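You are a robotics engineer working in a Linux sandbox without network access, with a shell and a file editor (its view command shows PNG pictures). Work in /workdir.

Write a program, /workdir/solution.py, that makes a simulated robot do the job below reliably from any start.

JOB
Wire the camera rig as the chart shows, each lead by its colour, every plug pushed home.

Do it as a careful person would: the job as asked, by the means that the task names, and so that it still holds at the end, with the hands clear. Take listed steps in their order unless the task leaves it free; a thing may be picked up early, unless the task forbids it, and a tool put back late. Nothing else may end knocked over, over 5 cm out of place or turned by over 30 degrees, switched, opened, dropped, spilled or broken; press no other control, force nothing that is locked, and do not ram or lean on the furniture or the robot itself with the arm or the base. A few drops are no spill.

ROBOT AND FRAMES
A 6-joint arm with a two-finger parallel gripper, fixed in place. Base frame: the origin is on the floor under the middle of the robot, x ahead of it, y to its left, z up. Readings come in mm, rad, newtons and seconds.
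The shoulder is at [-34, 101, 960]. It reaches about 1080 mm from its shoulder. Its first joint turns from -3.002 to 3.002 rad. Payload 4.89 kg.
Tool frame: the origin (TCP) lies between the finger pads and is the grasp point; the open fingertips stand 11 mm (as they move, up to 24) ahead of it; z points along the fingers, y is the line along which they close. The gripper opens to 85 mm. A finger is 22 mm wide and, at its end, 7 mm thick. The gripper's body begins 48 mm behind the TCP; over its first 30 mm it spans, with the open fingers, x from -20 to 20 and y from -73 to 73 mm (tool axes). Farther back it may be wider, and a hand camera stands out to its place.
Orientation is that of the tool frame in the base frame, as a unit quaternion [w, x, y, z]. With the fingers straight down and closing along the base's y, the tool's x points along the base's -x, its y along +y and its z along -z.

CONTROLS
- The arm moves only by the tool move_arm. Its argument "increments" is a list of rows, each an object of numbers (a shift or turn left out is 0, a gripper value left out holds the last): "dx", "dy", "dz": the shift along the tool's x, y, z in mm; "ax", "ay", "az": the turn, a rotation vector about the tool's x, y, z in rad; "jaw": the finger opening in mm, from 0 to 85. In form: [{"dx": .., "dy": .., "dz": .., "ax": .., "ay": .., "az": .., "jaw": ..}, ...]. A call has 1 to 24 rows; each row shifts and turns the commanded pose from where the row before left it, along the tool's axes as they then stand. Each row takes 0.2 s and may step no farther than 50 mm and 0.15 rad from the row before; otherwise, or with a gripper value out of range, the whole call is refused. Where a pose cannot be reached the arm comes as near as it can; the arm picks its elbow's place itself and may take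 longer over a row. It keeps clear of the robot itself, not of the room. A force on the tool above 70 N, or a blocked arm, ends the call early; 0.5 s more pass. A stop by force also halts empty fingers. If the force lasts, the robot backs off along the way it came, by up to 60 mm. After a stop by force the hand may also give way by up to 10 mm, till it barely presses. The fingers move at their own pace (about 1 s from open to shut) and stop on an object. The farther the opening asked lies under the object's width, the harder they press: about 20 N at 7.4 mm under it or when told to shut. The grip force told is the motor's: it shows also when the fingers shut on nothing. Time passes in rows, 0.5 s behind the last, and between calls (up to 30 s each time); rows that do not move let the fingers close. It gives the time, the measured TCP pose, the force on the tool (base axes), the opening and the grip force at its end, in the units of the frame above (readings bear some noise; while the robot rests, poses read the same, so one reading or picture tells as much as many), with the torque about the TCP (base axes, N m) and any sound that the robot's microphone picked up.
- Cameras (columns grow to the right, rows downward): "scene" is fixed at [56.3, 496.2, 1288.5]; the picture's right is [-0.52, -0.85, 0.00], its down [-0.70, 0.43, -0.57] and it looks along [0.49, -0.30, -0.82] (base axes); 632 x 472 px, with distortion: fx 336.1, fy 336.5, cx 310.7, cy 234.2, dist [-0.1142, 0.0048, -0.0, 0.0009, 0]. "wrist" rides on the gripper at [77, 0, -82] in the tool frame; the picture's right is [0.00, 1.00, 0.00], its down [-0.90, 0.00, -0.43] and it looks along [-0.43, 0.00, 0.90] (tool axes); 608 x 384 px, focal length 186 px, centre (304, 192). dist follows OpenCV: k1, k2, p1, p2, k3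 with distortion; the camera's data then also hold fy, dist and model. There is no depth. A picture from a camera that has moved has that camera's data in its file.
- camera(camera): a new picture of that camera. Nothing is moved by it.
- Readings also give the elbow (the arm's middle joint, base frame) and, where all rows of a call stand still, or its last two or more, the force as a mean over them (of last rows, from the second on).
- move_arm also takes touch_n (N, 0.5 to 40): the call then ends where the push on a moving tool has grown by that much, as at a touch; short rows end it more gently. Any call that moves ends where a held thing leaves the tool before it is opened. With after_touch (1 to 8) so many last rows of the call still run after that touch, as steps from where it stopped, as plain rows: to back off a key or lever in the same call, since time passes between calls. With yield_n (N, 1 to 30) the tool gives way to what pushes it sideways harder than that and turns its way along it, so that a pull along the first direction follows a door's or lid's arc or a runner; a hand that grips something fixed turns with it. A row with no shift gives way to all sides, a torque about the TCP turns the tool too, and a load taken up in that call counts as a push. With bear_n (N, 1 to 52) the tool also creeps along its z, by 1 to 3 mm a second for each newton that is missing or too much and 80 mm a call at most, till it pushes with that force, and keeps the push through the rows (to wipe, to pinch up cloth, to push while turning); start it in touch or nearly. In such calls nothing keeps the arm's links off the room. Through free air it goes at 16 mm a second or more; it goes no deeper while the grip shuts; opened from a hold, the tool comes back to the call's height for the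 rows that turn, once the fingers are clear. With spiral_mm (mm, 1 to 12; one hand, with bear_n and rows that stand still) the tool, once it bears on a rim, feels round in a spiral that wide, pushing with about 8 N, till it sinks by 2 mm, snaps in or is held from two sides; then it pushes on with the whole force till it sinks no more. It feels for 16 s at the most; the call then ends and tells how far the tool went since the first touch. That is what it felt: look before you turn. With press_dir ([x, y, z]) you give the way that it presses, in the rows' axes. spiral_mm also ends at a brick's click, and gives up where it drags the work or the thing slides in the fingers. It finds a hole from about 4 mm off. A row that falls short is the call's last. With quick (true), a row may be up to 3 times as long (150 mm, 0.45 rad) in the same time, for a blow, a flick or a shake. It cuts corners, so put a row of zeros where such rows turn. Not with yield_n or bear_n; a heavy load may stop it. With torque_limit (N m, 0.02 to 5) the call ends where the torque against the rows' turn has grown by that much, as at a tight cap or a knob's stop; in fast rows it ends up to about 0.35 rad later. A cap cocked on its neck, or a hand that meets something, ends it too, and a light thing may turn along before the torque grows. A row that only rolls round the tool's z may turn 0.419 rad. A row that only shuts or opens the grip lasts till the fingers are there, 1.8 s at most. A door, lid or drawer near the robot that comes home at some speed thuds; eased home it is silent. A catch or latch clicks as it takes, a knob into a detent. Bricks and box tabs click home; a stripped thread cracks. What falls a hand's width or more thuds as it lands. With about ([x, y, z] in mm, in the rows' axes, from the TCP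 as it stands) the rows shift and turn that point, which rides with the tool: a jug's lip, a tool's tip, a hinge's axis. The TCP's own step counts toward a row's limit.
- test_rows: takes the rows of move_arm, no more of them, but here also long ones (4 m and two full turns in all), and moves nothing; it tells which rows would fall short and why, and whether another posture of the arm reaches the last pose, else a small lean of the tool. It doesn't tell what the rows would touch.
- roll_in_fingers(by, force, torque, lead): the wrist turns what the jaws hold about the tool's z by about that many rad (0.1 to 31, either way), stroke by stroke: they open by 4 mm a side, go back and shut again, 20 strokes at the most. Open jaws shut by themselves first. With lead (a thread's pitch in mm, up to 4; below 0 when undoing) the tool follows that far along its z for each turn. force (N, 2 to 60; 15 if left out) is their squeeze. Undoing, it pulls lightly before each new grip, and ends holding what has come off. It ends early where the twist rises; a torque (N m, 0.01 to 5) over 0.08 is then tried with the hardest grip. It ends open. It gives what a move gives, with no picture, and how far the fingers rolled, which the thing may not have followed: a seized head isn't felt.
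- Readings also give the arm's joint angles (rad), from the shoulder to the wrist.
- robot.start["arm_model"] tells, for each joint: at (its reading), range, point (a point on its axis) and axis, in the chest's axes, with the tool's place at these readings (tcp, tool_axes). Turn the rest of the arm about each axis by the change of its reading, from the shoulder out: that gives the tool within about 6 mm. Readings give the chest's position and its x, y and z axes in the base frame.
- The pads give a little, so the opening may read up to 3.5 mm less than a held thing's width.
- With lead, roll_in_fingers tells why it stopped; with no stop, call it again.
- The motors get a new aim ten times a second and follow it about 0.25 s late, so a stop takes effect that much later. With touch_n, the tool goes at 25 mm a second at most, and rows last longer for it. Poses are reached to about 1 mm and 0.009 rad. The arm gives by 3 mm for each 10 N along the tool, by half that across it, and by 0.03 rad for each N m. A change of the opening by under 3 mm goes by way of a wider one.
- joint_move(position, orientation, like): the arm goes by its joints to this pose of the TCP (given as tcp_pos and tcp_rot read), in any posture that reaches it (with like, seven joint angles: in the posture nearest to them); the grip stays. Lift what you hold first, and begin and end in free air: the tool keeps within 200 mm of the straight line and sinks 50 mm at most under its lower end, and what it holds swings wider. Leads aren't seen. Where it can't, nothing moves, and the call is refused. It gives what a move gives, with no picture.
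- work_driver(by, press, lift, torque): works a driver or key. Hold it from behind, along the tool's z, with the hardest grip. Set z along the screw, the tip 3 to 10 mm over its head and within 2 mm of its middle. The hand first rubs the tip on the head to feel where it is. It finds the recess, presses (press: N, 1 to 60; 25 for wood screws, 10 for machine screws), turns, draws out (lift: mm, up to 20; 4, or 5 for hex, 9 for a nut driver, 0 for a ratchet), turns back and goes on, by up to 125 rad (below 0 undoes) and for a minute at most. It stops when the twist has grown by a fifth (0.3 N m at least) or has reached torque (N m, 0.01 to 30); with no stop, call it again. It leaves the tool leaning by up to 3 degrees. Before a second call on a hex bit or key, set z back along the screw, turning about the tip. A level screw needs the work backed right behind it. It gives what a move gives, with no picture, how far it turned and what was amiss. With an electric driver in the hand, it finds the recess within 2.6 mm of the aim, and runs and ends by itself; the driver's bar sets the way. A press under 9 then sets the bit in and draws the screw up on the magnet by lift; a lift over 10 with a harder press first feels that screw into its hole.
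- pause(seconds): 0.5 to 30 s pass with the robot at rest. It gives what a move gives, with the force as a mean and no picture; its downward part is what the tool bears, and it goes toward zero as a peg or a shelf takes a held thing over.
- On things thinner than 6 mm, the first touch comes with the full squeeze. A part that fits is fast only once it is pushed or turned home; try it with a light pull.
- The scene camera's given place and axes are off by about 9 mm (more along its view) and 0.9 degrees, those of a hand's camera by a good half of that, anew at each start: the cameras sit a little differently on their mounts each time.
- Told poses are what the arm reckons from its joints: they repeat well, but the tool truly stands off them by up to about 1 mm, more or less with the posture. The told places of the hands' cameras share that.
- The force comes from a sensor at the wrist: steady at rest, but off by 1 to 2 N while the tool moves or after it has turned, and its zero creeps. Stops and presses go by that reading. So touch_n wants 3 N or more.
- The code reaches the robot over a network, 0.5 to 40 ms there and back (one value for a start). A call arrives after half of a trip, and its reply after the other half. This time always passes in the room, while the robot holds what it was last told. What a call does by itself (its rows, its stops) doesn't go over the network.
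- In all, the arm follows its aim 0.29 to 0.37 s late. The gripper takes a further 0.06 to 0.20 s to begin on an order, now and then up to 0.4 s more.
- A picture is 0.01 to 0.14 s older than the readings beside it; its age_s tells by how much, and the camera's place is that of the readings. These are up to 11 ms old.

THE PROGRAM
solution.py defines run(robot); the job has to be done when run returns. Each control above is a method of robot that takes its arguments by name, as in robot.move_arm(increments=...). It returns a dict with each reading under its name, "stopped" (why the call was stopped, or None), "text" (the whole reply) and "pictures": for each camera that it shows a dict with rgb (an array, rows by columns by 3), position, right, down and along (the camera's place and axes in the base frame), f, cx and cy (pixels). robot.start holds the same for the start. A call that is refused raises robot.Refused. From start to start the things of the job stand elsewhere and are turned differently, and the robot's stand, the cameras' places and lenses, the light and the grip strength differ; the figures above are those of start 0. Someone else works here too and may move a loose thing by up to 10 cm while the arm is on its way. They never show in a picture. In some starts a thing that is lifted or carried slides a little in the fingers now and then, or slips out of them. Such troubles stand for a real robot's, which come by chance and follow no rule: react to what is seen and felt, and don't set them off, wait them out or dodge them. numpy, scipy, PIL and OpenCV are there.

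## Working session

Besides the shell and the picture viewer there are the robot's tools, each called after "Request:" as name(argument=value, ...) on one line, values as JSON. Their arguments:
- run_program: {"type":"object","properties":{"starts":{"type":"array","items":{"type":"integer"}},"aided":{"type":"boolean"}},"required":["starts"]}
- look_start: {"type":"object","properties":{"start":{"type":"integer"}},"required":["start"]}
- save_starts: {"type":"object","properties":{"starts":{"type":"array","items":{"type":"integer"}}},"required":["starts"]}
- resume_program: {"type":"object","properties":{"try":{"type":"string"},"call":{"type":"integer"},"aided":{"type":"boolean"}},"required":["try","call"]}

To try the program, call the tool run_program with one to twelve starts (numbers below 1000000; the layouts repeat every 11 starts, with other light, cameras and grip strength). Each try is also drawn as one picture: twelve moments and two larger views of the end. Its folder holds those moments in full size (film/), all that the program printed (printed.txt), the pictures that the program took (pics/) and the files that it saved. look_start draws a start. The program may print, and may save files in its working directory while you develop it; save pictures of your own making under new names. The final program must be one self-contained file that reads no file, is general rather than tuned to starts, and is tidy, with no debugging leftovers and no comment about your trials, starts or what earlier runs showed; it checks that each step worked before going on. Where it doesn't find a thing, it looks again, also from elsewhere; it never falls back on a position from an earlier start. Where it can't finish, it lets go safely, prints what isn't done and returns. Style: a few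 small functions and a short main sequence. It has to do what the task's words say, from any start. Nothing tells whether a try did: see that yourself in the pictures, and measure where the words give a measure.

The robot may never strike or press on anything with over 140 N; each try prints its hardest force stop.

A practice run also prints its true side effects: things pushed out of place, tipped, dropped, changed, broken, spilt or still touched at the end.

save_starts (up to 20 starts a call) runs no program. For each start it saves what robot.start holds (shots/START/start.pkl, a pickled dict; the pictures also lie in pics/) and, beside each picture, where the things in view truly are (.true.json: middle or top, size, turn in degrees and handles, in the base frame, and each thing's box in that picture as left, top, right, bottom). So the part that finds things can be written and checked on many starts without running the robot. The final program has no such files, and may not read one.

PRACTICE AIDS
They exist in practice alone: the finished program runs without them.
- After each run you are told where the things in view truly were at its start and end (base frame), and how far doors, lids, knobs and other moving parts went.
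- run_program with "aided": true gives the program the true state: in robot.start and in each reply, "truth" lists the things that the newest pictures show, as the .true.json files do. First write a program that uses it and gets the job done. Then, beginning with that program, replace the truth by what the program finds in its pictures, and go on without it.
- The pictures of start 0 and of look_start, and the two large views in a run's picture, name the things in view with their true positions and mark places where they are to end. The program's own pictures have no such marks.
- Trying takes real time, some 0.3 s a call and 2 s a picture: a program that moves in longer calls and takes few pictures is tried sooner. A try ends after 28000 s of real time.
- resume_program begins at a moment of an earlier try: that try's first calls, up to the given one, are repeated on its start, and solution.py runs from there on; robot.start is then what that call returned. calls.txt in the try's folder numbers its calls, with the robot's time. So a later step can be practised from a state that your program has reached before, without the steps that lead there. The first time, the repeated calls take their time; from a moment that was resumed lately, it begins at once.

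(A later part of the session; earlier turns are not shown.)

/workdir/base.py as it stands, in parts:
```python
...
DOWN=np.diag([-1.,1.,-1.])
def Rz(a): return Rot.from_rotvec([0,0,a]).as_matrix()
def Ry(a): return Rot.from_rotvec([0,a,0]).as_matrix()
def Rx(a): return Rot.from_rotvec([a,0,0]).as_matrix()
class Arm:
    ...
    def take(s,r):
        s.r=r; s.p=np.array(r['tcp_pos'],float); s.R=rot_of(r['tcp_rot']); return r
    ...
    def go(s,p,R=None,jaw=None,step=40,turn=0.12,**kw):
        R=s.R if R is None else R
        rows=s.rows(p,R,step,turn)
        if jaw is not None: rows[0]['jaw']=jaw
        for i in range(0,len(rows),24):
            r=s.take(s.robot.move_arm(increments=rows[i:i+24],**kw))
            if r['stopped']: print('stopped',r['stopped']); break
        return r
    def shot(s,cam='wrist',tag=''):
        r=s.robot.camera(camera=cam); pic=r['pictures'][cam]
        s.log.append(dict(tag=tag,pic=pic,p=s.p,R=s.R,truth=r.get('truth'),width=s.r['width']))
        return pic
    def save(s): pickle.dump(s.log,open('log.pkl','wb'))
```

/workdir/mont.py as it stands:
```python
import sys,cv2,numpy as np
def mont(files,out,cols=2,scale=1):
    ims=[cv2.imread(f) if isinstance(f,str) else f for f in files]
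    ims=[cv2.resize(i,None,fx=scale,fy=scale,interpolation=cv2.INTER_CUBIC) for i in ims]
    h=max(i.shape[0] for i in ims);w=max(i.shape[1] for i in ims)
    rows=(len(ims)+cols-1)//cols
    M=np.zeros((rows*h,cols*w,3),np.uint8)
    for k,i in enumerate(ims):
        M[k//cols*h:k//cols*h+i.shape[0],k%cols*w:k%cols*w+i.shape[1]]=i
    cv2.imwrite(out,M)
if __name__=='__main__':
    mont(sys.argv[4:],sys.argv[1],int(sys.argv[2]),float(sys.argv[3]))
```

View /workdir/v/a.png

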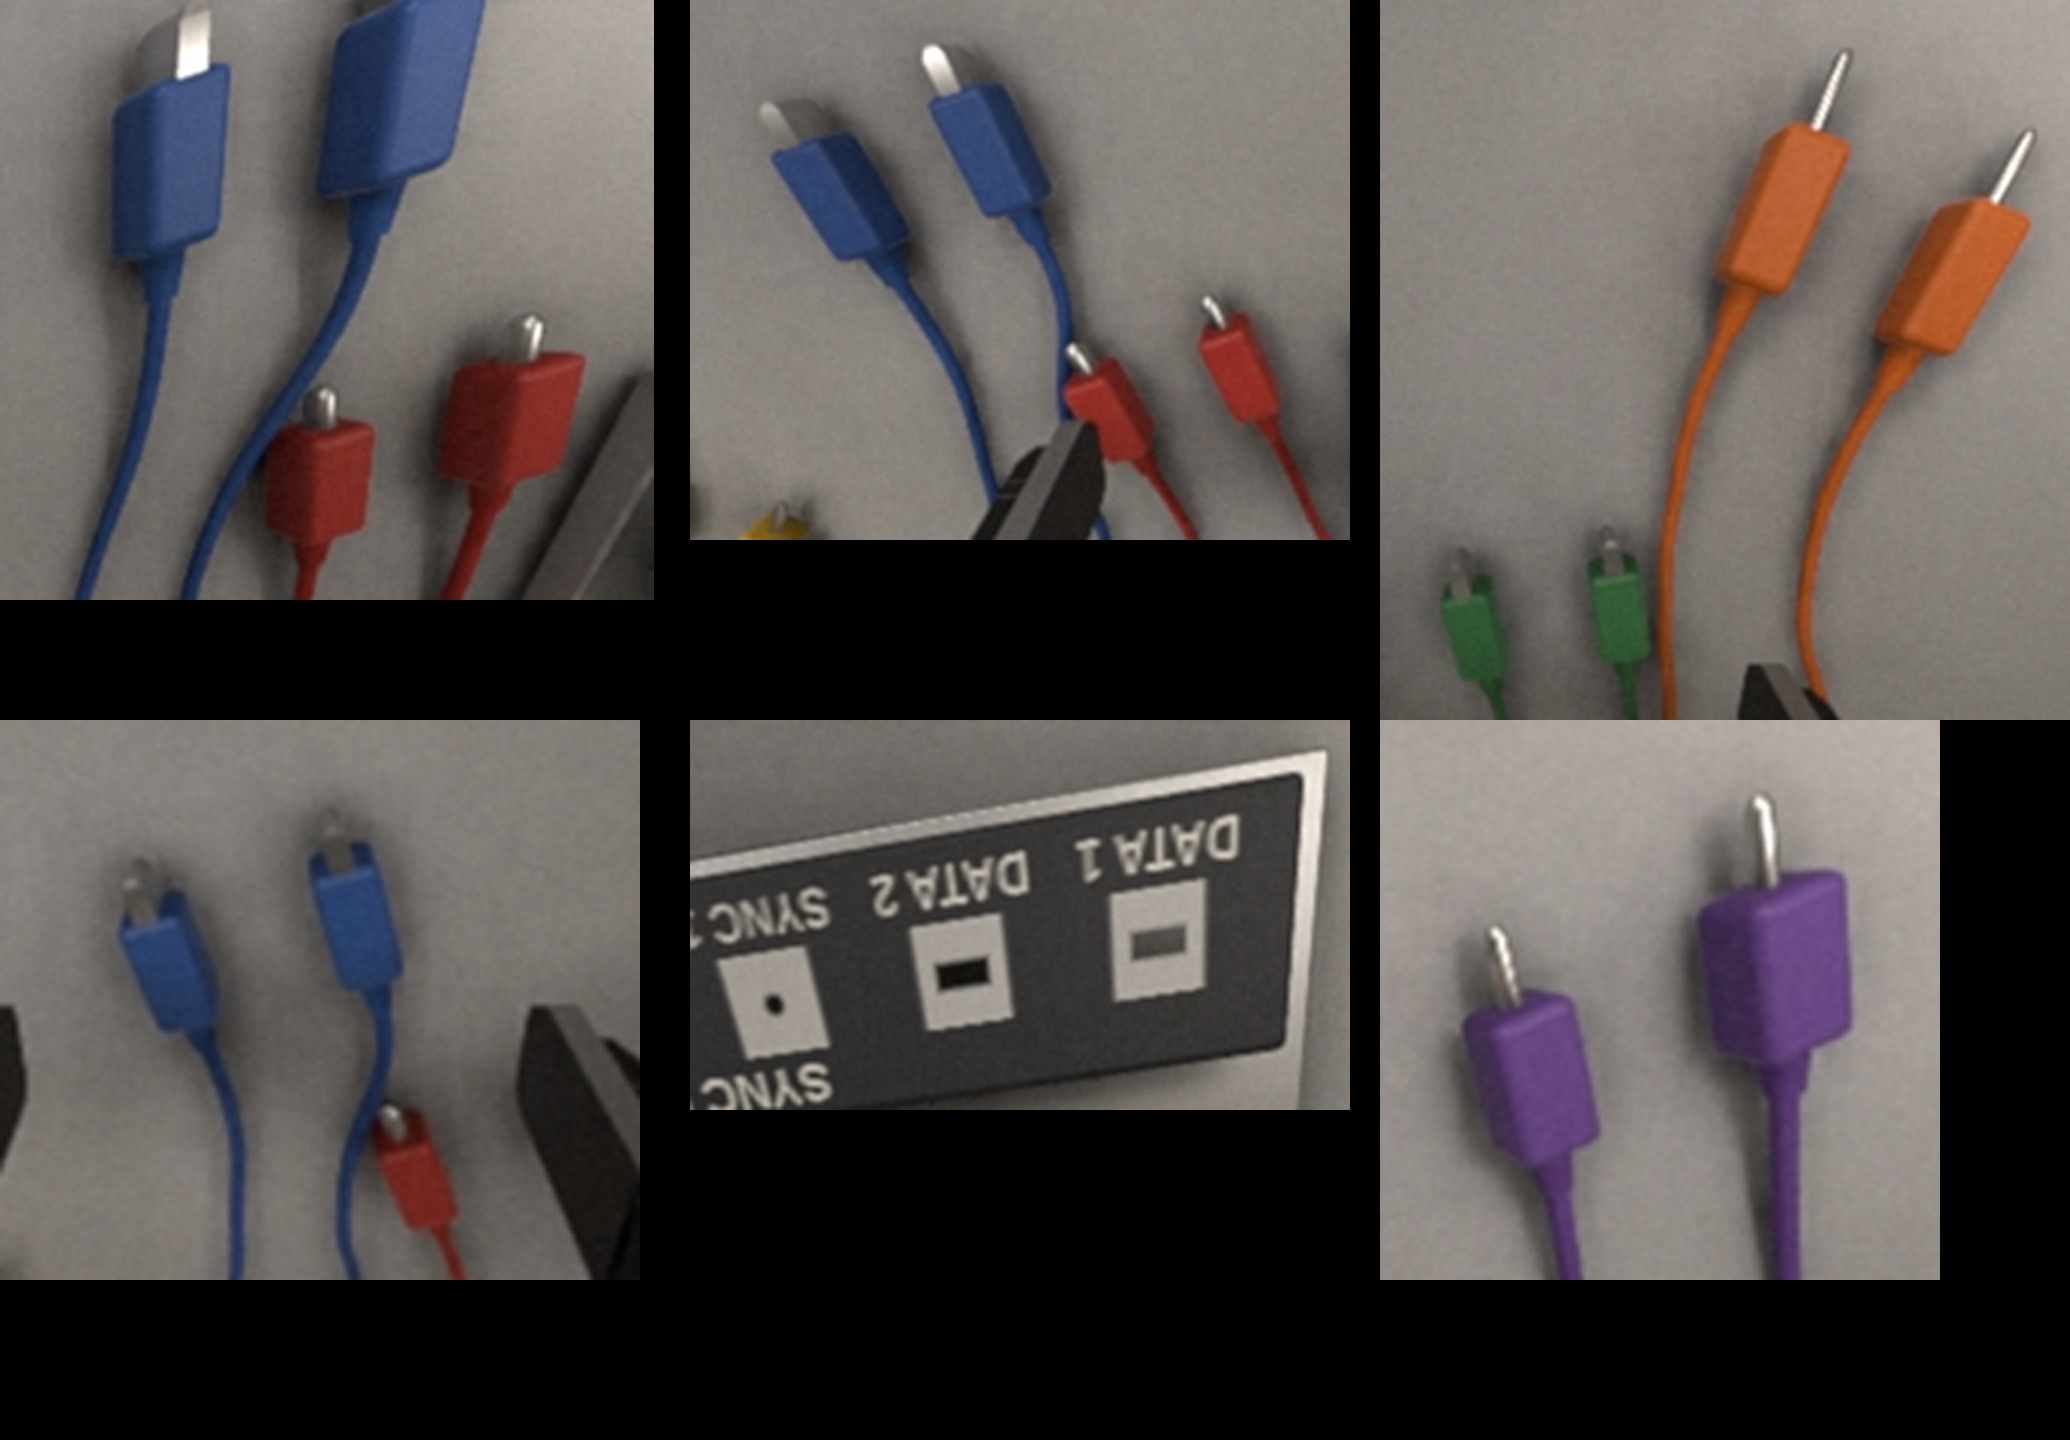

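View /workdir/runs/003_start1/film.png

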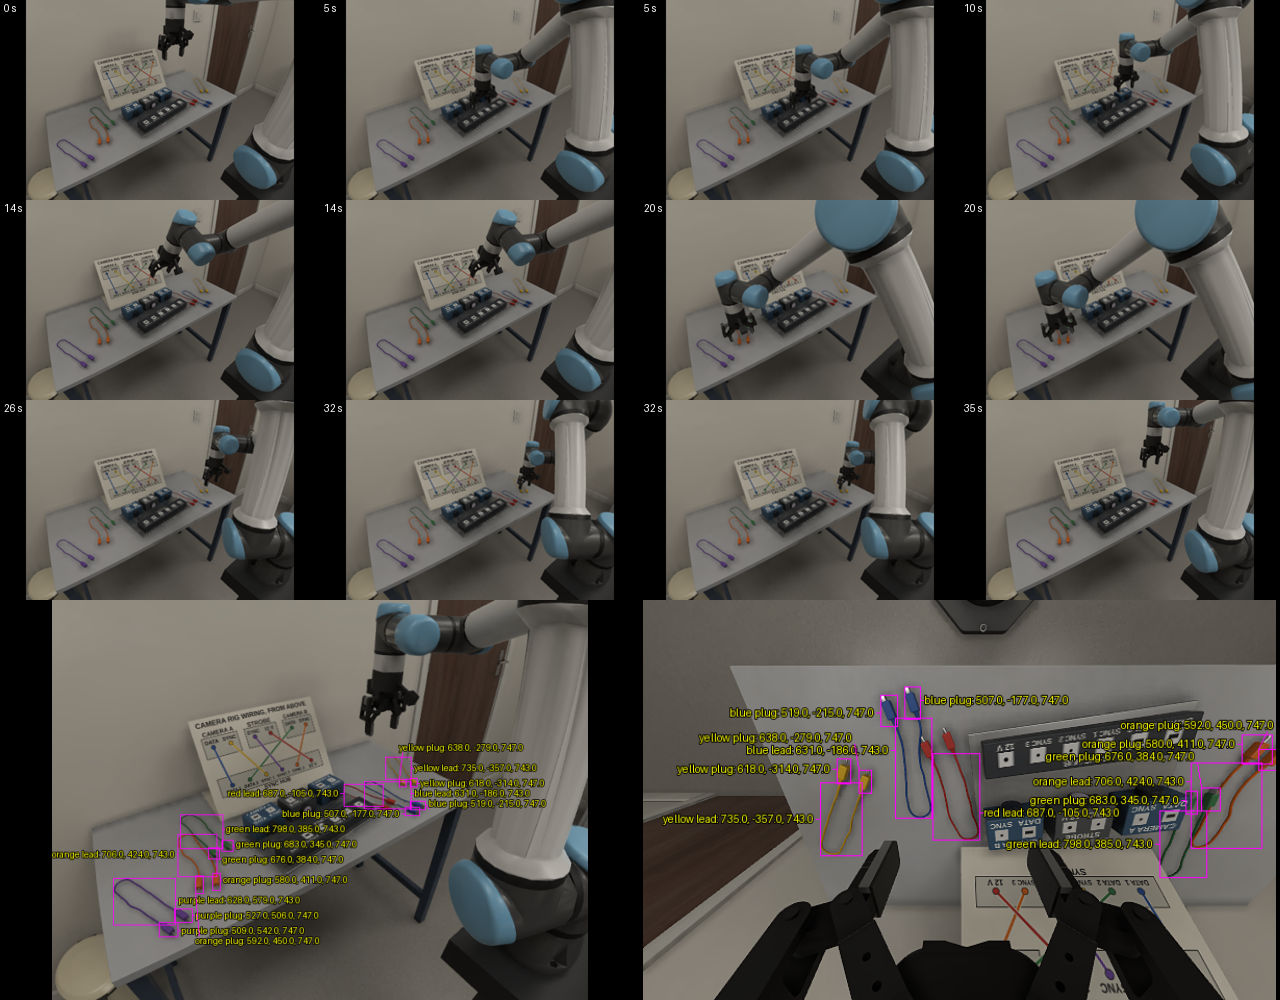

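```bash
cd /workdir; cat > g1.py <<'E'
import pickle,numpy as np,cv2
from base import *
from scipy.optimize import least_squares
from scipy.ndimage import map_coordinates
from mont import mont
L=pickle.load(open('runs/003_start1/log.pkl','rb'))
def cam(pic): return np.array(pic['position']),np.c_[pic['right'],pic['down'],pic['along']]
def squares(rgb):
    g=rgb.astype(np.float32).min(2)
    hi=cv2.dilate(cv2.GaussianBlur(g,(0,0),0.8),np.ones((15,15)));lo=cv2.erode(g,np.ones((15,15)))
    m=((g>(hi+lo)/2)&(hi-lo>40)).astype(np.uint8)
    cs,h=cv2.findContours(m,cv2.RETR_CCOMP,cv2.CHAIN_APPROX_NONE)
    out=[]
    for c,hh in zip(cs,h[0]):
        if hh[3]>=0: continue
        A=cv2.contourArea(c)
        if not 60<A<2500: continue
        q=cv2.approxPolyN(cv2.convexHull(c).astype(np.float32),4)[0] if len(cv2.convexHull(c))>=4 else None
        if q is None or A<0.85*cv2.contourArea(q): continue
        q=q.reshape(4,2).astype(float)
        ok=True
        for it in range(2):
            lines=[]
            cen=q.mean(0)
            for i in range(4):
                a,b=q[i],q[(i+1)%4]; t=(b-a)/np.linalg.norm(b-a); n=np.array([t[1],-t[0]]); n*=np.sign(n@(a-cen))
                s=np.linspace(.2,.8,7); d=np.arange(-2.5,2.6,.25)
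                P=a+s[:,None,None]*(b-a)+d[None,:,None]*n
                v=map_coordinates(g,[P[...,1],P[...,0]],order=1)
                gr=np.clip(-np.diff(v,axis=1),0,None)**2; dm=(d[1:]+d[:-1])/2
                off=(gr*dm).sum(1)/(gr.sum(1)+1e-6)
                k=np.polyfit(s,off,1)
                p0=a+k[1]*n;p1=b+(k[0]+k[1])*n
                lines.append(np.cross([*p0,1],[*p1,1]))
            q=np.array([np.cross(lines[i-1],lines[i]) for i in range(4)]);q=q[:,:2]/q[:,2:]
        out.append(q)
    return out
def onplane(pic,uv,z):
    c,R=cam(pic); d=np.c_[(uv[:,0]-pic['cx'])/pic['f'],(uv[:,1]-pic['cy'])/pic['f'],np.ones(len(uv))]@R.T
    return c+d*((z-c[2])/d[:,2])[:,None]
if __name__=='__main__':
  for e in L[1:10]:
    pic=e['pic'];c,R=cam(pic)
    print(e['p'],e['R'].T@(c-e['p']))
    for q in squares(pic['rgb']):
        P=onplane(pic,q,780)
        print('   ',P.mean(0).round(1),np.linalg.norm(P-np.roll(P,1,0),axis=1).round(1))
E
python3 -c "import cv2,scipy,numpy;print(cv2.__version__,scipy.__version__,numpy.__version__)"; python3 g1.py | head -90
```

```text
4.12.0 1.16.1 2.3.5
[600.3 100.1 900.9] [ 77.47456651  -0.44913302 -81.51674567]
    [727.4  89.4 780. ] [25.9 26.3 25.9 25.8]
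    [720.  141.2 780. ] [25.9 26.3 26.1 25.9]
    [701.7 268.3 780. ] [26.3 26.3 25.9 26.1]
    [595.4 -26.2 780. ] [23.7 23.4 23.3 23.3]
    [588.4  22.5 780. ] [23.5 23.1 23.6 23.2]
    [581.4  71.1 780. ] [23.2 23.1 24.  23.1]
    [574.3 119.8 780. ] [23.6 23.1 23.7 23. ]
    [567.2 168.4 780. ] [23.5 23.3 23.6 23.1]
    [560.2 217.2 780. ] [23.7 23.1 23.5 23. ]
    [478.  273.5 780. ] [191.3   5.  184.4  10.9]
[579.7 179.9 829.3] [ 77.58735734  -0.74288759 -81.13340927]
    [876.  -10.8 780. ] [62.3 18.1 72.1 23.1]
    [819.5   9.1 780. ] [ 25.   74.5  60.  101.2]
    [738.1 176.3 780. ] [17.9 26.  25.3 14.5]
    [721.5 210.9 780. ] [28.2 27.3 27.8 27.1]
    [713.5 265.4 780. ] [27.3 27.9 27.9 27.3]
    [638.5 -88.8 780. ] [76.3 29.4 37.8 36.5]
    [594.4 -22.  780. ] [23.1 22.8 23.1 22.8]
    [587.4  25.8 780. ] [23.  22.8 23.1 23.1]
    [580.5  73.9 780. ] [23.3 22.7 23.  22.6]
    [573.6 122.  780. ] [23.3 22.7 23.1 22.5]
    [566.6 170.  780. ] [23.1 22.7 23.2 22.5]
    [559.6 218.2 780. ] [23.2 22.6 23.  22.6]
    [546.1 182.3 780. ] [9.2 7.4 6.9 6.6]
    [476.9 169.1 780. ] [42.2  4.7 41.   1.5]
[579.8  99.6 830. ] [ 77.39789484  -0.80516421 -81.20842066]
    [878.2 -73.8 780. ] [19.6 34.4 21.3 28.5]
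    [826.3 292.5 780. ] [ 13.5 153.4  65.3 137.5]
    [765.2 -50.8 780. ] [24.  10.6 17.  17.9]
    [732.2 143.3 780. ] [27.2 27.6 22.6 27.1]
    [662.3 162.2 780. ] [10.  34.  31.9 54.1]
    [594.7 -25.1 780. ] [23.4 22.8 23.2 22.8]
    [587.7  23.1 780. ] [23.2 22.8 23.3 22.8]
    [580.7  71.4 780. ] [23.2 22.6 23.3 22.7]
    [573.8 119.6 780. ] [23.3 22.8 23.2 22.5]
    [566.7 167.8 780. ] [23.1 22.8 23.3 22.5]
    [559.7 216.1 780. ] [23.1 22.6 23.4 22.7]
    [476.5 215.6 780. ] [124.2   4.1 112.1  14.6]
    [476.8  95.  780. ] [35.2  3.8 37.   2.1]
    [4.764e+02 2.000e-01 7.800e+02] [141.6 133.7   6.7   1.8]
[579.9  19.8 830.1] [ 77.17338146  -0.80629787 -81.60612157]
    [823.9 209.6 780. ] [ 11.5 152.6  62.1 126. ]
    [736.8  58.2 780. ] [19.9 16.2 21.5 16.9]
    [740.9 100.2 780. ] [27.2 27.1 27.3 26.7]
    [713.6 287.8 780. ] [27.3 27.6 27.6 27.5]
    [600.5  67.5 780. ] [ 8.3 10.1  6.8  9.1]
    [594.7 -27.2 780. ] [23.5 22.7 23.  22.7]
    [587.6  21.  780. ] [23.1 22.6 23.4 22.7]
    [580.6  69.2 780. ] [23.4 22.7 23.3 22.6]
    [573.6 117.4 780. ] [23.2 22.6 23.4 22.6]
    [566.6 165.6 780. ] [23.1 22.8 23.3 22.5]
    [559.6 213.5 780. ] [23.2 23.2 23.1 23.3]
    [ 476.6 -112.9  780. ] [ 2.9 91.3  0.8 91.1]
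[659.6 181.  860.5] [ 77.99094105  -0.66434321 -80.93745586]
    [1037.4  -48.2  780. ] [73.7 28.4 86.4 32.2]
    [744.1 -49.4 780. ] [26.7 26.7 26.8 26.8]
    [736.5   3.4 780. ] [26.7 26.7 26.6 27. ]
    [745.4 290.2 780. ] [15.5 59.7 14.5 64.5]
    [717.7 133.  780. ] [26.3 26.2 26.5 26.6]
    [706.6 210.  780. ] [26.8 26.4 26.6 26.5]
    [596.6 -23.6 780. ] [23.  23.2 23.  23.5]
    [589.6  24.8 780. ] [23.  22.5 23.1 23. ]
    [582.6  73.1 780. ] [23.1 22.7 23.  22.7]
    [575.6 121.5 780. ] [23.  22.7 23.2 22.6]
    [568.6 169.8 780. ] [23.1 22.6 23.  22.6]
    [561.5 218.3 780. ] [23.  22.7 23.1 22.6]
[660.3  99.5 859.8] [ 77.87842369  -0.52552947 -81.31368238]
    [ 957.9 -105.   780. ] [127.5  68.5 131.7  23.8]
    [744.5 -40.9 780. ] [26.8 26.8 26.9 26.7]
    [725.8  89.2 780. ] [26.8 26.3 26.3 26.1]
    [718.1 142.2 780. ] [26.7 26.5 26.3 26.5]
    [706.9 219.4 780. ] [26.7 26.6 26.9 26.5]
    [699.3 272.4 780. ] [26.8 26.7 26.7 26.8]
    [596.6 -25.6 780. ] [23.3 22.9 23.1 22.8]
    [589.6  22.8 780. ] [23.1 22.8 23.1 22.7]
    [582.6  71.3 780. ] [23.1 22.8 23.2 22.6]
    [575.6 119.7 780. ] [23.  22.8 23.2 22.6]
    [568.5 168.2 780. ] [23.1 22.6 23.  22.6]
    [561.5 216.7 780. ] [23.2 22.8 23.  22.6]
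[659.8  20.4 860.3] [ 77.59665322  -1.07339163 -81.49832661]
    [924.5 229.  780. ] [16.6 30.4 50.2 86.9]
    [744.3 -32.3 780. ] [27.1 26.5 26.6 26.9]
    [736.5  20.7 780. ] [27.  26.8 26.7 26.8]
    [726.8  88.3 780. ] [ 8.5 25.9  5.7 27.1]
    [717.7 150.7 780. ] [26.8 26.4 26.  26.4]
    [706.5 227.8 780. ] [26.7 26.4 26.6 26.5]
    [698.8 280.6 780. ] [26.7 26.7 26.7 26.8]
    [596.4 -27.7 780. ] [23.1 22.9 23.2 22.7]
    [589.4  20.8 780. ] [23.  22.8 23.3 22.7]
```

```bash
cd /workdir; cat > g2.py <<'E'
from g1 import *
u=np.array([-0.1437,0.9896]);
S=np.array([[561.5-0*7,216.7,778],[568.5,168.2,778],[575.6,119.7,778],[582.6,71.3,778],[589.6,22.8,778],[596.6,-25.6,778]])
e=L[6]['pic'];c,R=cam(e)
D=np.array([[699.3,272.4,780],[706.9,219.4,780],[718.1,142.2,780],[725.8,89.2,780],[736.5,12,780],[744.5,-40.9,780]])
D=c+(D-c)*22.5/26.6
S=np.r_[S,D]; print(S)
yaw=0.144
obs=[]
for e in L[1:10]+L[14:]:
    pic=e['pic']
    if 'dist' in pic: continue
    for q in squares(pic['rgb']):
        for k in range(12):
            P=onplane(pic,q,S[k,2]); s=np.linalg.norm(P-np.roll(P,1,0),axis=1)
            if np.linalg.norm(P.mean(0)-S[k])<12 and abs(s-22.7).max()<1.5:
                l=(P-P.mean(0))@Rz(yaw); obs.append((pic,k,q,np.sign(l)*[1,1,0]))
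print(len(obs))
def res(x):
    out=[]
    for pic,k,q,sg in obs:
        c,R=cam(pic); c=c+R@x[:3]; R=R@Rot.from_rotvec(x[3:6]).as_matrix()
        P=x[8:].reshape(12,3)[k]+sg*x[6]/2@Rz(x[7]).T
        d=(P-c)@R
        out.append((d[:,:2]/d[:,2:]*pic['f']+[pic['cx']-.5,pic['cy']-.5]-q).ravel())
    return np.r_[np.concatenate(out),x[:3]/10,x[3:6]/0.02]
r=least_squares(res,np.r_[np.zeros(6),22.5,yaw,S.ravel()],loss='soft_l1',f_scale=.5)
x=r.x;print(x[:8],r.fun.std());P=x[8:].reshape(12,3);print(P.round(1));print(((P-P[:6].mean(0)*[1,1,0])@Rz(x[7])).round(1))
E
python3 g2.py
```

```text
[[561.5        216.7        778.        ]
 [568.5        168.2        778.        ]
 [575.6        119.7        778.        ]
 [582.6         71.3        778.        ]
 [589.6         22.8        778.        ]
 [596.6        -25.6        778.        ]
 [681.23533835 245.59586466 804.78496241]
 [687.66390977 200.76503759 804.78496241]
 [697.13759398 135.46428571 804.78496241]
 [703.65075188  90.63345865 804.78496241]
 [712.70150376  25.33270677 804.78496241]
 [719.46842105 -19.41353383 804.78496241]]
85
[-2.81143872e+00 -6.24774322e+00 -1.12171470e+01 -2.19818589e-03
 -9.66686217e-04  1.51201982e-03  2.36707593e+01  1.42239548e-01] 0.251332269161831
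[[551.6 216.8 783.9]
 [558.6 167.2 783.8]
 [565.8 117.7 783.8]
 [572.8  68.2 784.1]
 [579.9  18.6 784. ]
 [587.1 -31.  784. ]
 [677.9 252.  804.2]
 [684.6 204.4 804.3]
 [694.6 135.1 804.2]
 [701.3  87.6 804.5]
 [711.3  18.2 804.2]
 [718.2 -29.4 804.2]]
[[   0.   125.1  783.9]
 [  -0.    75.1  783.8]
 [   0.    25.   783.8]
 [  -0.   -25.   784.1]
 [  -0.   -75.1  784. ]
 [   0.  -125.2  784. ]
 [ 130.   142.1  804.2]
 [ 129.9   94.   804.3]
 [ 130.    24.   804.2]
 [ 129.9  -24.   804.5]
 [ 130.   -94.1  804.2]
 [ 130.1 -142.2  804.2]]
```

```bash
cd /workdir; cat > g3.py <<'E'
from g1 import *
def ortho(pic,z,x0=350,x1=1150,y0=-650,y1=850,s=0.6):
    c,R=cam(pic)
    X,Y=np.meshgrid(np.arange(x1,x0,-1/s),np.arange(y1,y0,-1/s),indexing='ij')
    d=(np.stack([X,Y,np.full_like(X,z)],-1)-c)@R
    u=(d[...,0]/d[...,2]*pic['f']+pic['cx']-.5).astype(np.float32);v=(d[...,1]/d[...,2]*pic['f']+pic['cy']-.5).astype(np.float32)
    im=cv2.remap(np.ascontiguousarray(pic['rgb'][...,::-1]),u,v,cv2.INTER_LINEAR)
    for x in range(400,x1,100):
        r=int((x1-x)*s); im[r,::6]=(0,255,255); cv2.putText(im,str(x),(0,r),0,.4,(0,255,255))
    for y in range(-600,y1,200):
        r=int((y1-y)*s); im[::6,r]=(0,255,255); cv2.putText(im,str(y),(r,10),0,.4,(0,255,255))
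    return im
if __name__=='__main__':
    mont([ortho(pickle.load(open(f'shots/{i}/start.pkl','rb'))['pictures']['wrist'],740,s=.42) for i in range(11)],'v/a.png',3)
E
python3 g3.py
```

```text
(no output)
```

View /workdir/v/a.png

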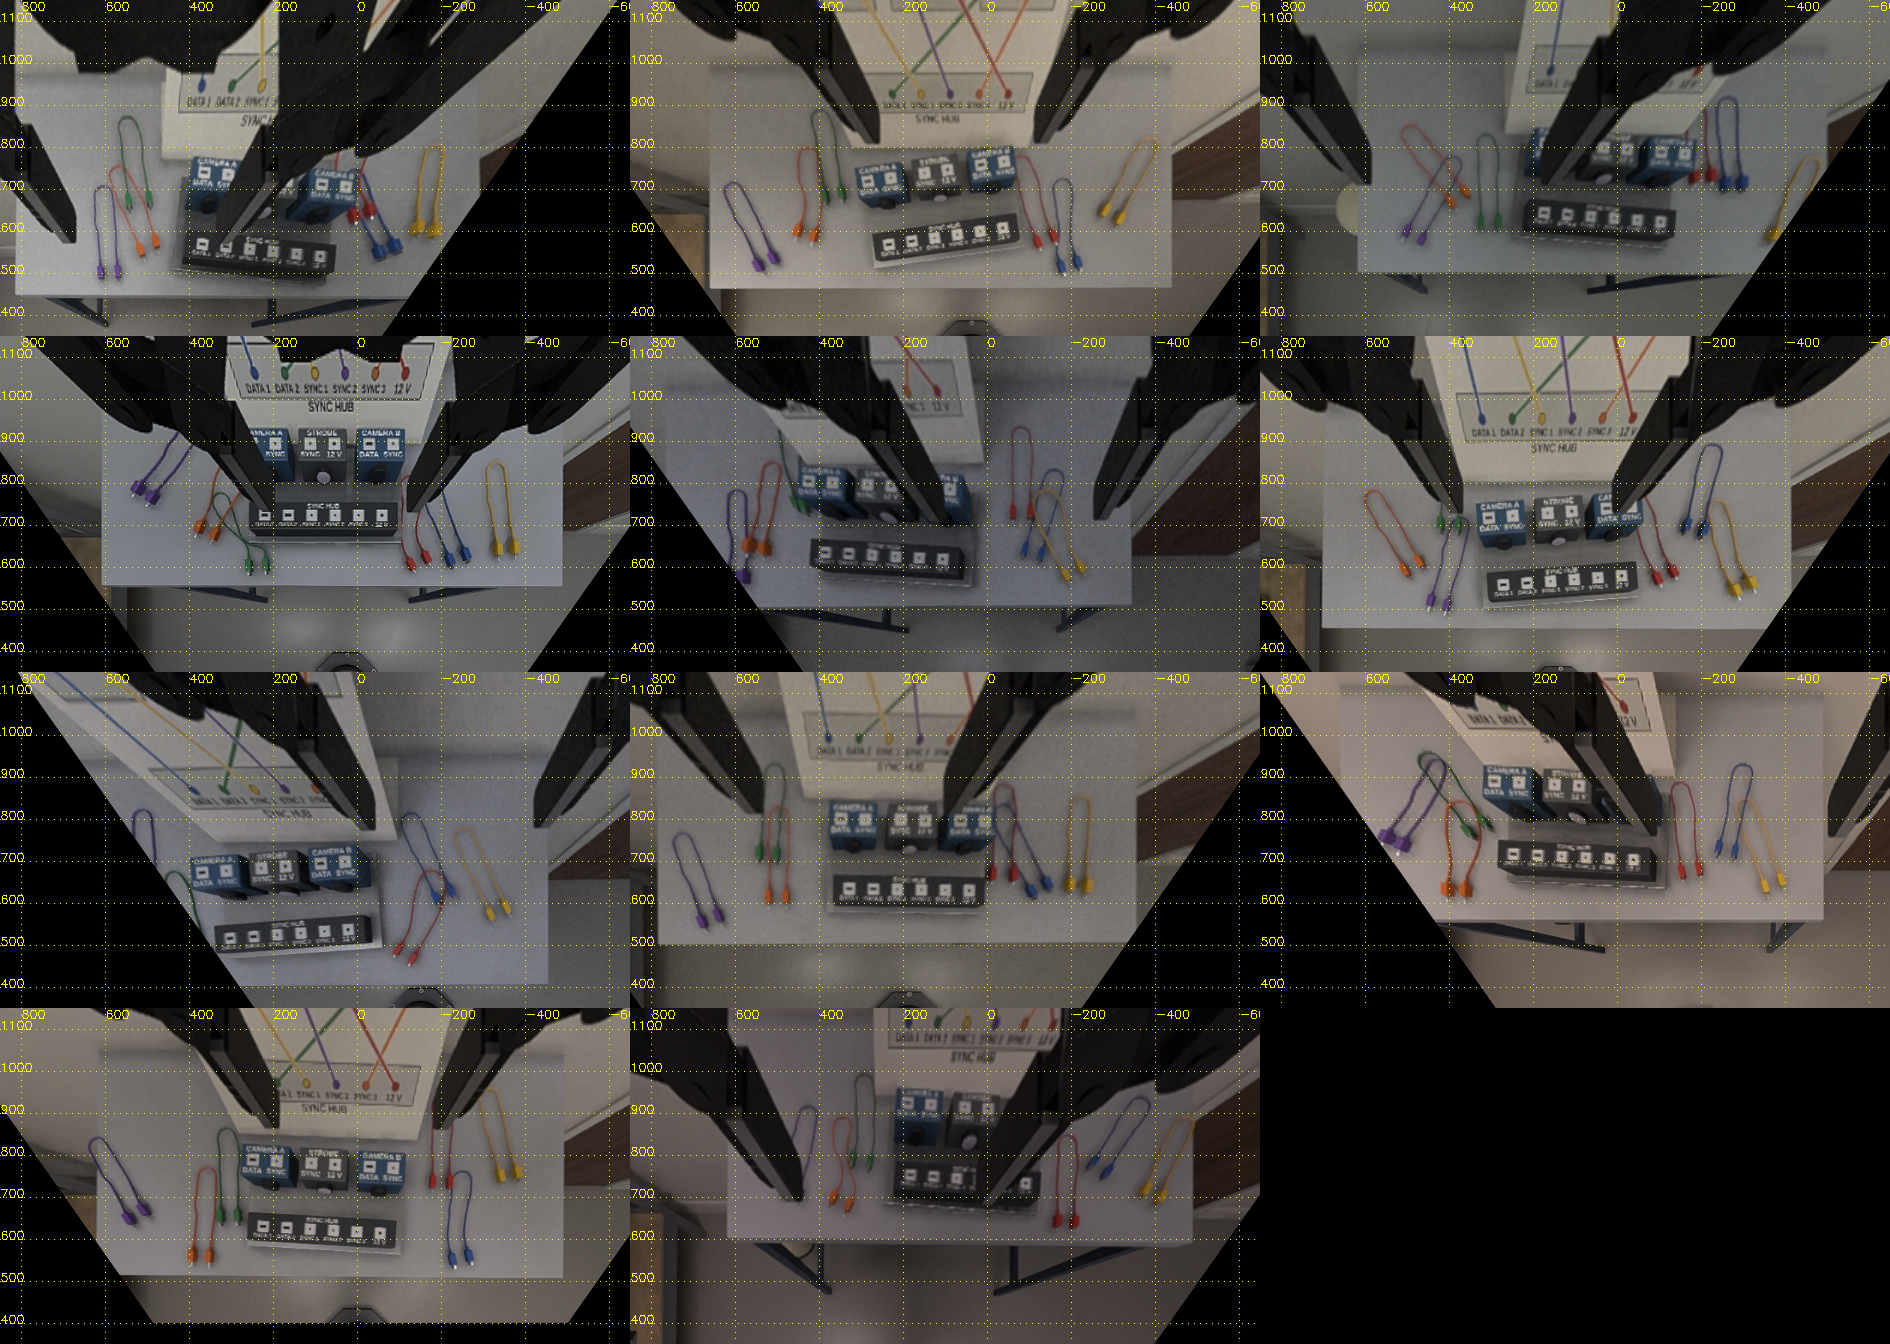

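```bash
cd /workdir; cat >> base.py <<'E'
def ik(p,R):
    w=np.asarray(p,float)-242.1*R[:,2]-[60,0,960]
    r=np.hypot(w[0],w[1])
    if r<200: return None
    q1=np.arctan2(w[1],w[0])-np.arcsin(134/r)
    b,c,d=Rot.from_matrix(Rz(-q1)@R@DOWN).as_euler('YXZ')
    x=np.sqrt(r*r-134**2)-100*np.cos(b); z=w[2]+100*np.sin(b)
    k=(x*x+z*z-425**2-392**2)/(2*425*392)
    if abs(k)>1: return None
    q3=np.arccos(k); q2=np.arctan2(x,z)-np.arctan2(392*np.sin(q3),425+392*k)
    return np.array([q1,q2,q3,q2+q3-b,np.pi/2-c,-d])
def grip_rot(heading,theta):
    # pin points along heading
    return Rz(heading-np.pi)@Ry(theta)@DOWN
def still(a,n=2,**kw): return a.take(a.robot.move_arm(increments=[dict(dx=0,**kw)]*n))
E
cat > e2.py <<'E'
def run(robot):
    a=Arm(robot)
    c=np.array([610,100,900.])
    for yaw,pitch,roll,d in [(0,0,0,(20,0,0)),(1.2,0,0,(0,0,0)),(-1.2,0,0,(0,0,0)),(0,-.5,0,(0,0,-20)),(0,0.35,0,(30,0,0)),(0,0,.4,(20,0,0))]:
        r=a.go(c+d,Rz(yaw)@Ry(pitch)@Rx(roll)@DOWN); still(a); a.shot(tag='cal'); print(r['joint angles'],ik(a.p,a.R).round(3))
    # purple plug
    h=np.arctan2(506-517,527-548); R=grip_rot(h,0)
    a.go([527,506,900],R,jaw=32); a.go([527,506,790],R); a.shot(tag='pre')
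    a.go([527,506,766],R,step=10); r=a.take(robot.move_arm(increments=[dict(jaw=0)])); print(r['text']); a.shot(tag='grip')
    for z in (860,960,1060,1160,1260):
        r=a.go([527,506,z],R); print(r['force'],r['width']); a.shot('scene',tag='lift')
    a.shot()
    a.go([600,330,1260],R); a.shot('scene');robot.pause(seconds=2); a.shot('scene')
    a.go([600,330,1130],R,step=20); a.shot('scene')
    a.go([600,430,1000],R,step=20); a.shot('scene')
    a.go([600,560,860],R,step=20); a.shot('scene')
    a.go([600,600,768],grip_rot(np.pi/2,0),step=20); a.shot('scene')
    a.take(robot.move_arm(increments=[dict(jaw=32)])); a.go([600,600,900]); a.go([620,450,950],DOWN); a.shot('scene'); a.shot()
    a.save()
E
cat base.py e2.py > solution.py
```

```text
(no output)
```

Request:
run_program(starts=[1])

```text
start 1: the program ran to its end; ended at 58 s after 52 calls; force stops 0; side effects: none; picture: runs/004_start1/film.png
truly, at the start (base frame, mm): blue lead middle [631.0, -186.0, 743.0]; blue plug middle [519.0, -215.0, 747.0], turned -133.0 degrees; blue plug middle [507.0, -177.0, 747.0], turned 126.0 degrees; green lead middle [798.0, 385.0, 743.0]; green plug middle [683.0, 345.0, 747.0], turned 80.0 degrees; green plug middle [676.0, 384.0, 747.0], turned 21.0 degrees; yellow lead middle [735.0, -357.0, 743.0]; yellow plug middle [618.0, -314.0, 747.0], turned -49.0 degrees; yellow plug middle [638.0, -279.0, 747.0], turned -60.0 degrees; purple lead middle [628.0, 579.0, 743.0]; purple plug middle [527.0, 506.0, 747.0], turned 6.0 degrees; purple plug middle [509.0, 542.0, 747.0], turned -4.0 degrees; orange lead middle [706.0, 424.0, 743.0]; orange plug middle [580.0, 411.0, 747.0], turned -156.0 degrees; orange plug middle [592.0, 450.0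, 747.0], turned -15.0 degrees; red lead middle [687.0, -105.0, 743.0]
truly, at the end (base frame, mm): blue lead middle [631.0, -186.0, 743.0]; blue plug middle [519.0, -215.0, 747.0], turned -133.0 degrees; blue plug middle [507.0, -177.0, 747.0], turned 126.0 degrees; green lead middle [798.0, 385.0, 743.0]; green plug middle [683.0, 345.0, 747.0], turned 80.0 degrees; green plug middle [676.0, 384.0, 747.0], turned 26.0 degrees; yellow lead middle [735.0, -357.0, 743.0]; yellow plug middle [618.0, -314.0, 747.0], turned -49.0 degrees; yellow plug middle [638.0, -279.0, 747.0], turned -60.0 degrees; purple lead middle [691.0, 513.0, 745.0]; purple plug middle [600.0, 599.0, 748.0], turned -59.0 degrees; purple plug middle [648.0, 393.0, 755.0], turned -22.0 degrees; orange lead middle [706.0, 424.0, 743.0]; orange plug middle [580.0, 411.0, 747.0], turned 168.0 degrees; orange plug middle [592.0, 450.0, 747.0], turned -15.0 degrees; red lead middle [687.0, -105.0, 743.0]
[-0.059, 0.332, 0.0, 1.836, 2.168, 1.573, -0.059] [-0.059  0.332  1.836  2.17   1.573 -0.059]
[-0.063, 0.291, 0.0, 1.89, 2.18, 1.569, -1.264] [-0.063  0.291  1.891  2.181  1.569 -1.262]
[-0.063, 0.293, 0.0, 1.888, 2.176, 1.571, 1.136] [-0.062  0.293  1.887  2.175  1.572  1.133]
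[-0.079, 0.276, 0.0, 2.272, 3.053, 1.534, -0.068] [-0.079  0.276  2.272  3.052  1.534 -0.065]
[-0.051, 0.515, 0.0, 1.501, 1.667, 1.592, -0.047] [-0.05   0.515  1.501  1.666  1.592 -0.046]
[-0.229, 0.328, 0.0, 1.869, 2.103, 1.178, -0.244] [-0.227  0.329  1.869  2.103  1.179 -0.244]
clock: 29.8
tcp_pos: [527.7, 505.7, 766.2]
tcp_rot: [0.002, -0.243, 0.97, -0.004]
force: [-0.8, -1.2, 0.0]
mean force: [-0.46, -0.96, -0.15]
ft_torque: [0.14, -0.12, 0.03]
width: 14.1
grasp_force: 31.9
joint angles: [0.632, 0.742, 0.0, 1.573, 2.314, 1.58, 0.141]
elbow: [287.9, 174.9, 1272.9]
joints allow a turn about the tool's z of: [2.793, -3.142]
chest position: [0.1, 0.1, 960.0]
chest axes: [[1.0, 0.0, 0.0], [0.0, 1.0, 0.0], [0.0, 0.0, 1.0]]
[0.2, -0.5, -0.7] 14.1
[-0.2, -0.5, -1.1] 14.1
[0.1, -0.5, -1.1] 14.1
[-0.1, -0.7, -1.7] 14.1
[-0.1, -0.5, -1.6] 14.1
```

```bash
cd /workdir; cat > show.py <<'E'
import sys,pickle,cv2,numpy as np
from mont import mont
L=pickle.load(open(sys.argv[1]+'/log.pkl','rb'))
idx=eval(sys.argv[2]) if len(sys.argv)>2 else range(len(L))
sc=float(sys.argv[4]) if len(sys.argv)>4 else 1
ims=[]
for i in idx:
    if i>=len(L): break
    im=np.ascontiguousarray(L[i]['pic']['rgb'][...,::-1]); cv2.putText(im,f"{i} {L[i]['tag']}",(3,14),0,.55,(0,255,255)); ims.append(im)
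mont(ims,'v/a.png',int(sys.argv[3]) if len(sys.argv)>3 else 3,sc)
print(len(L))
E
python3 show.py runs/004_start1 "[7,8,9,10,11,12,13,15,16,17,18,19,20,21]" 4 0.8
```

```text
22
```

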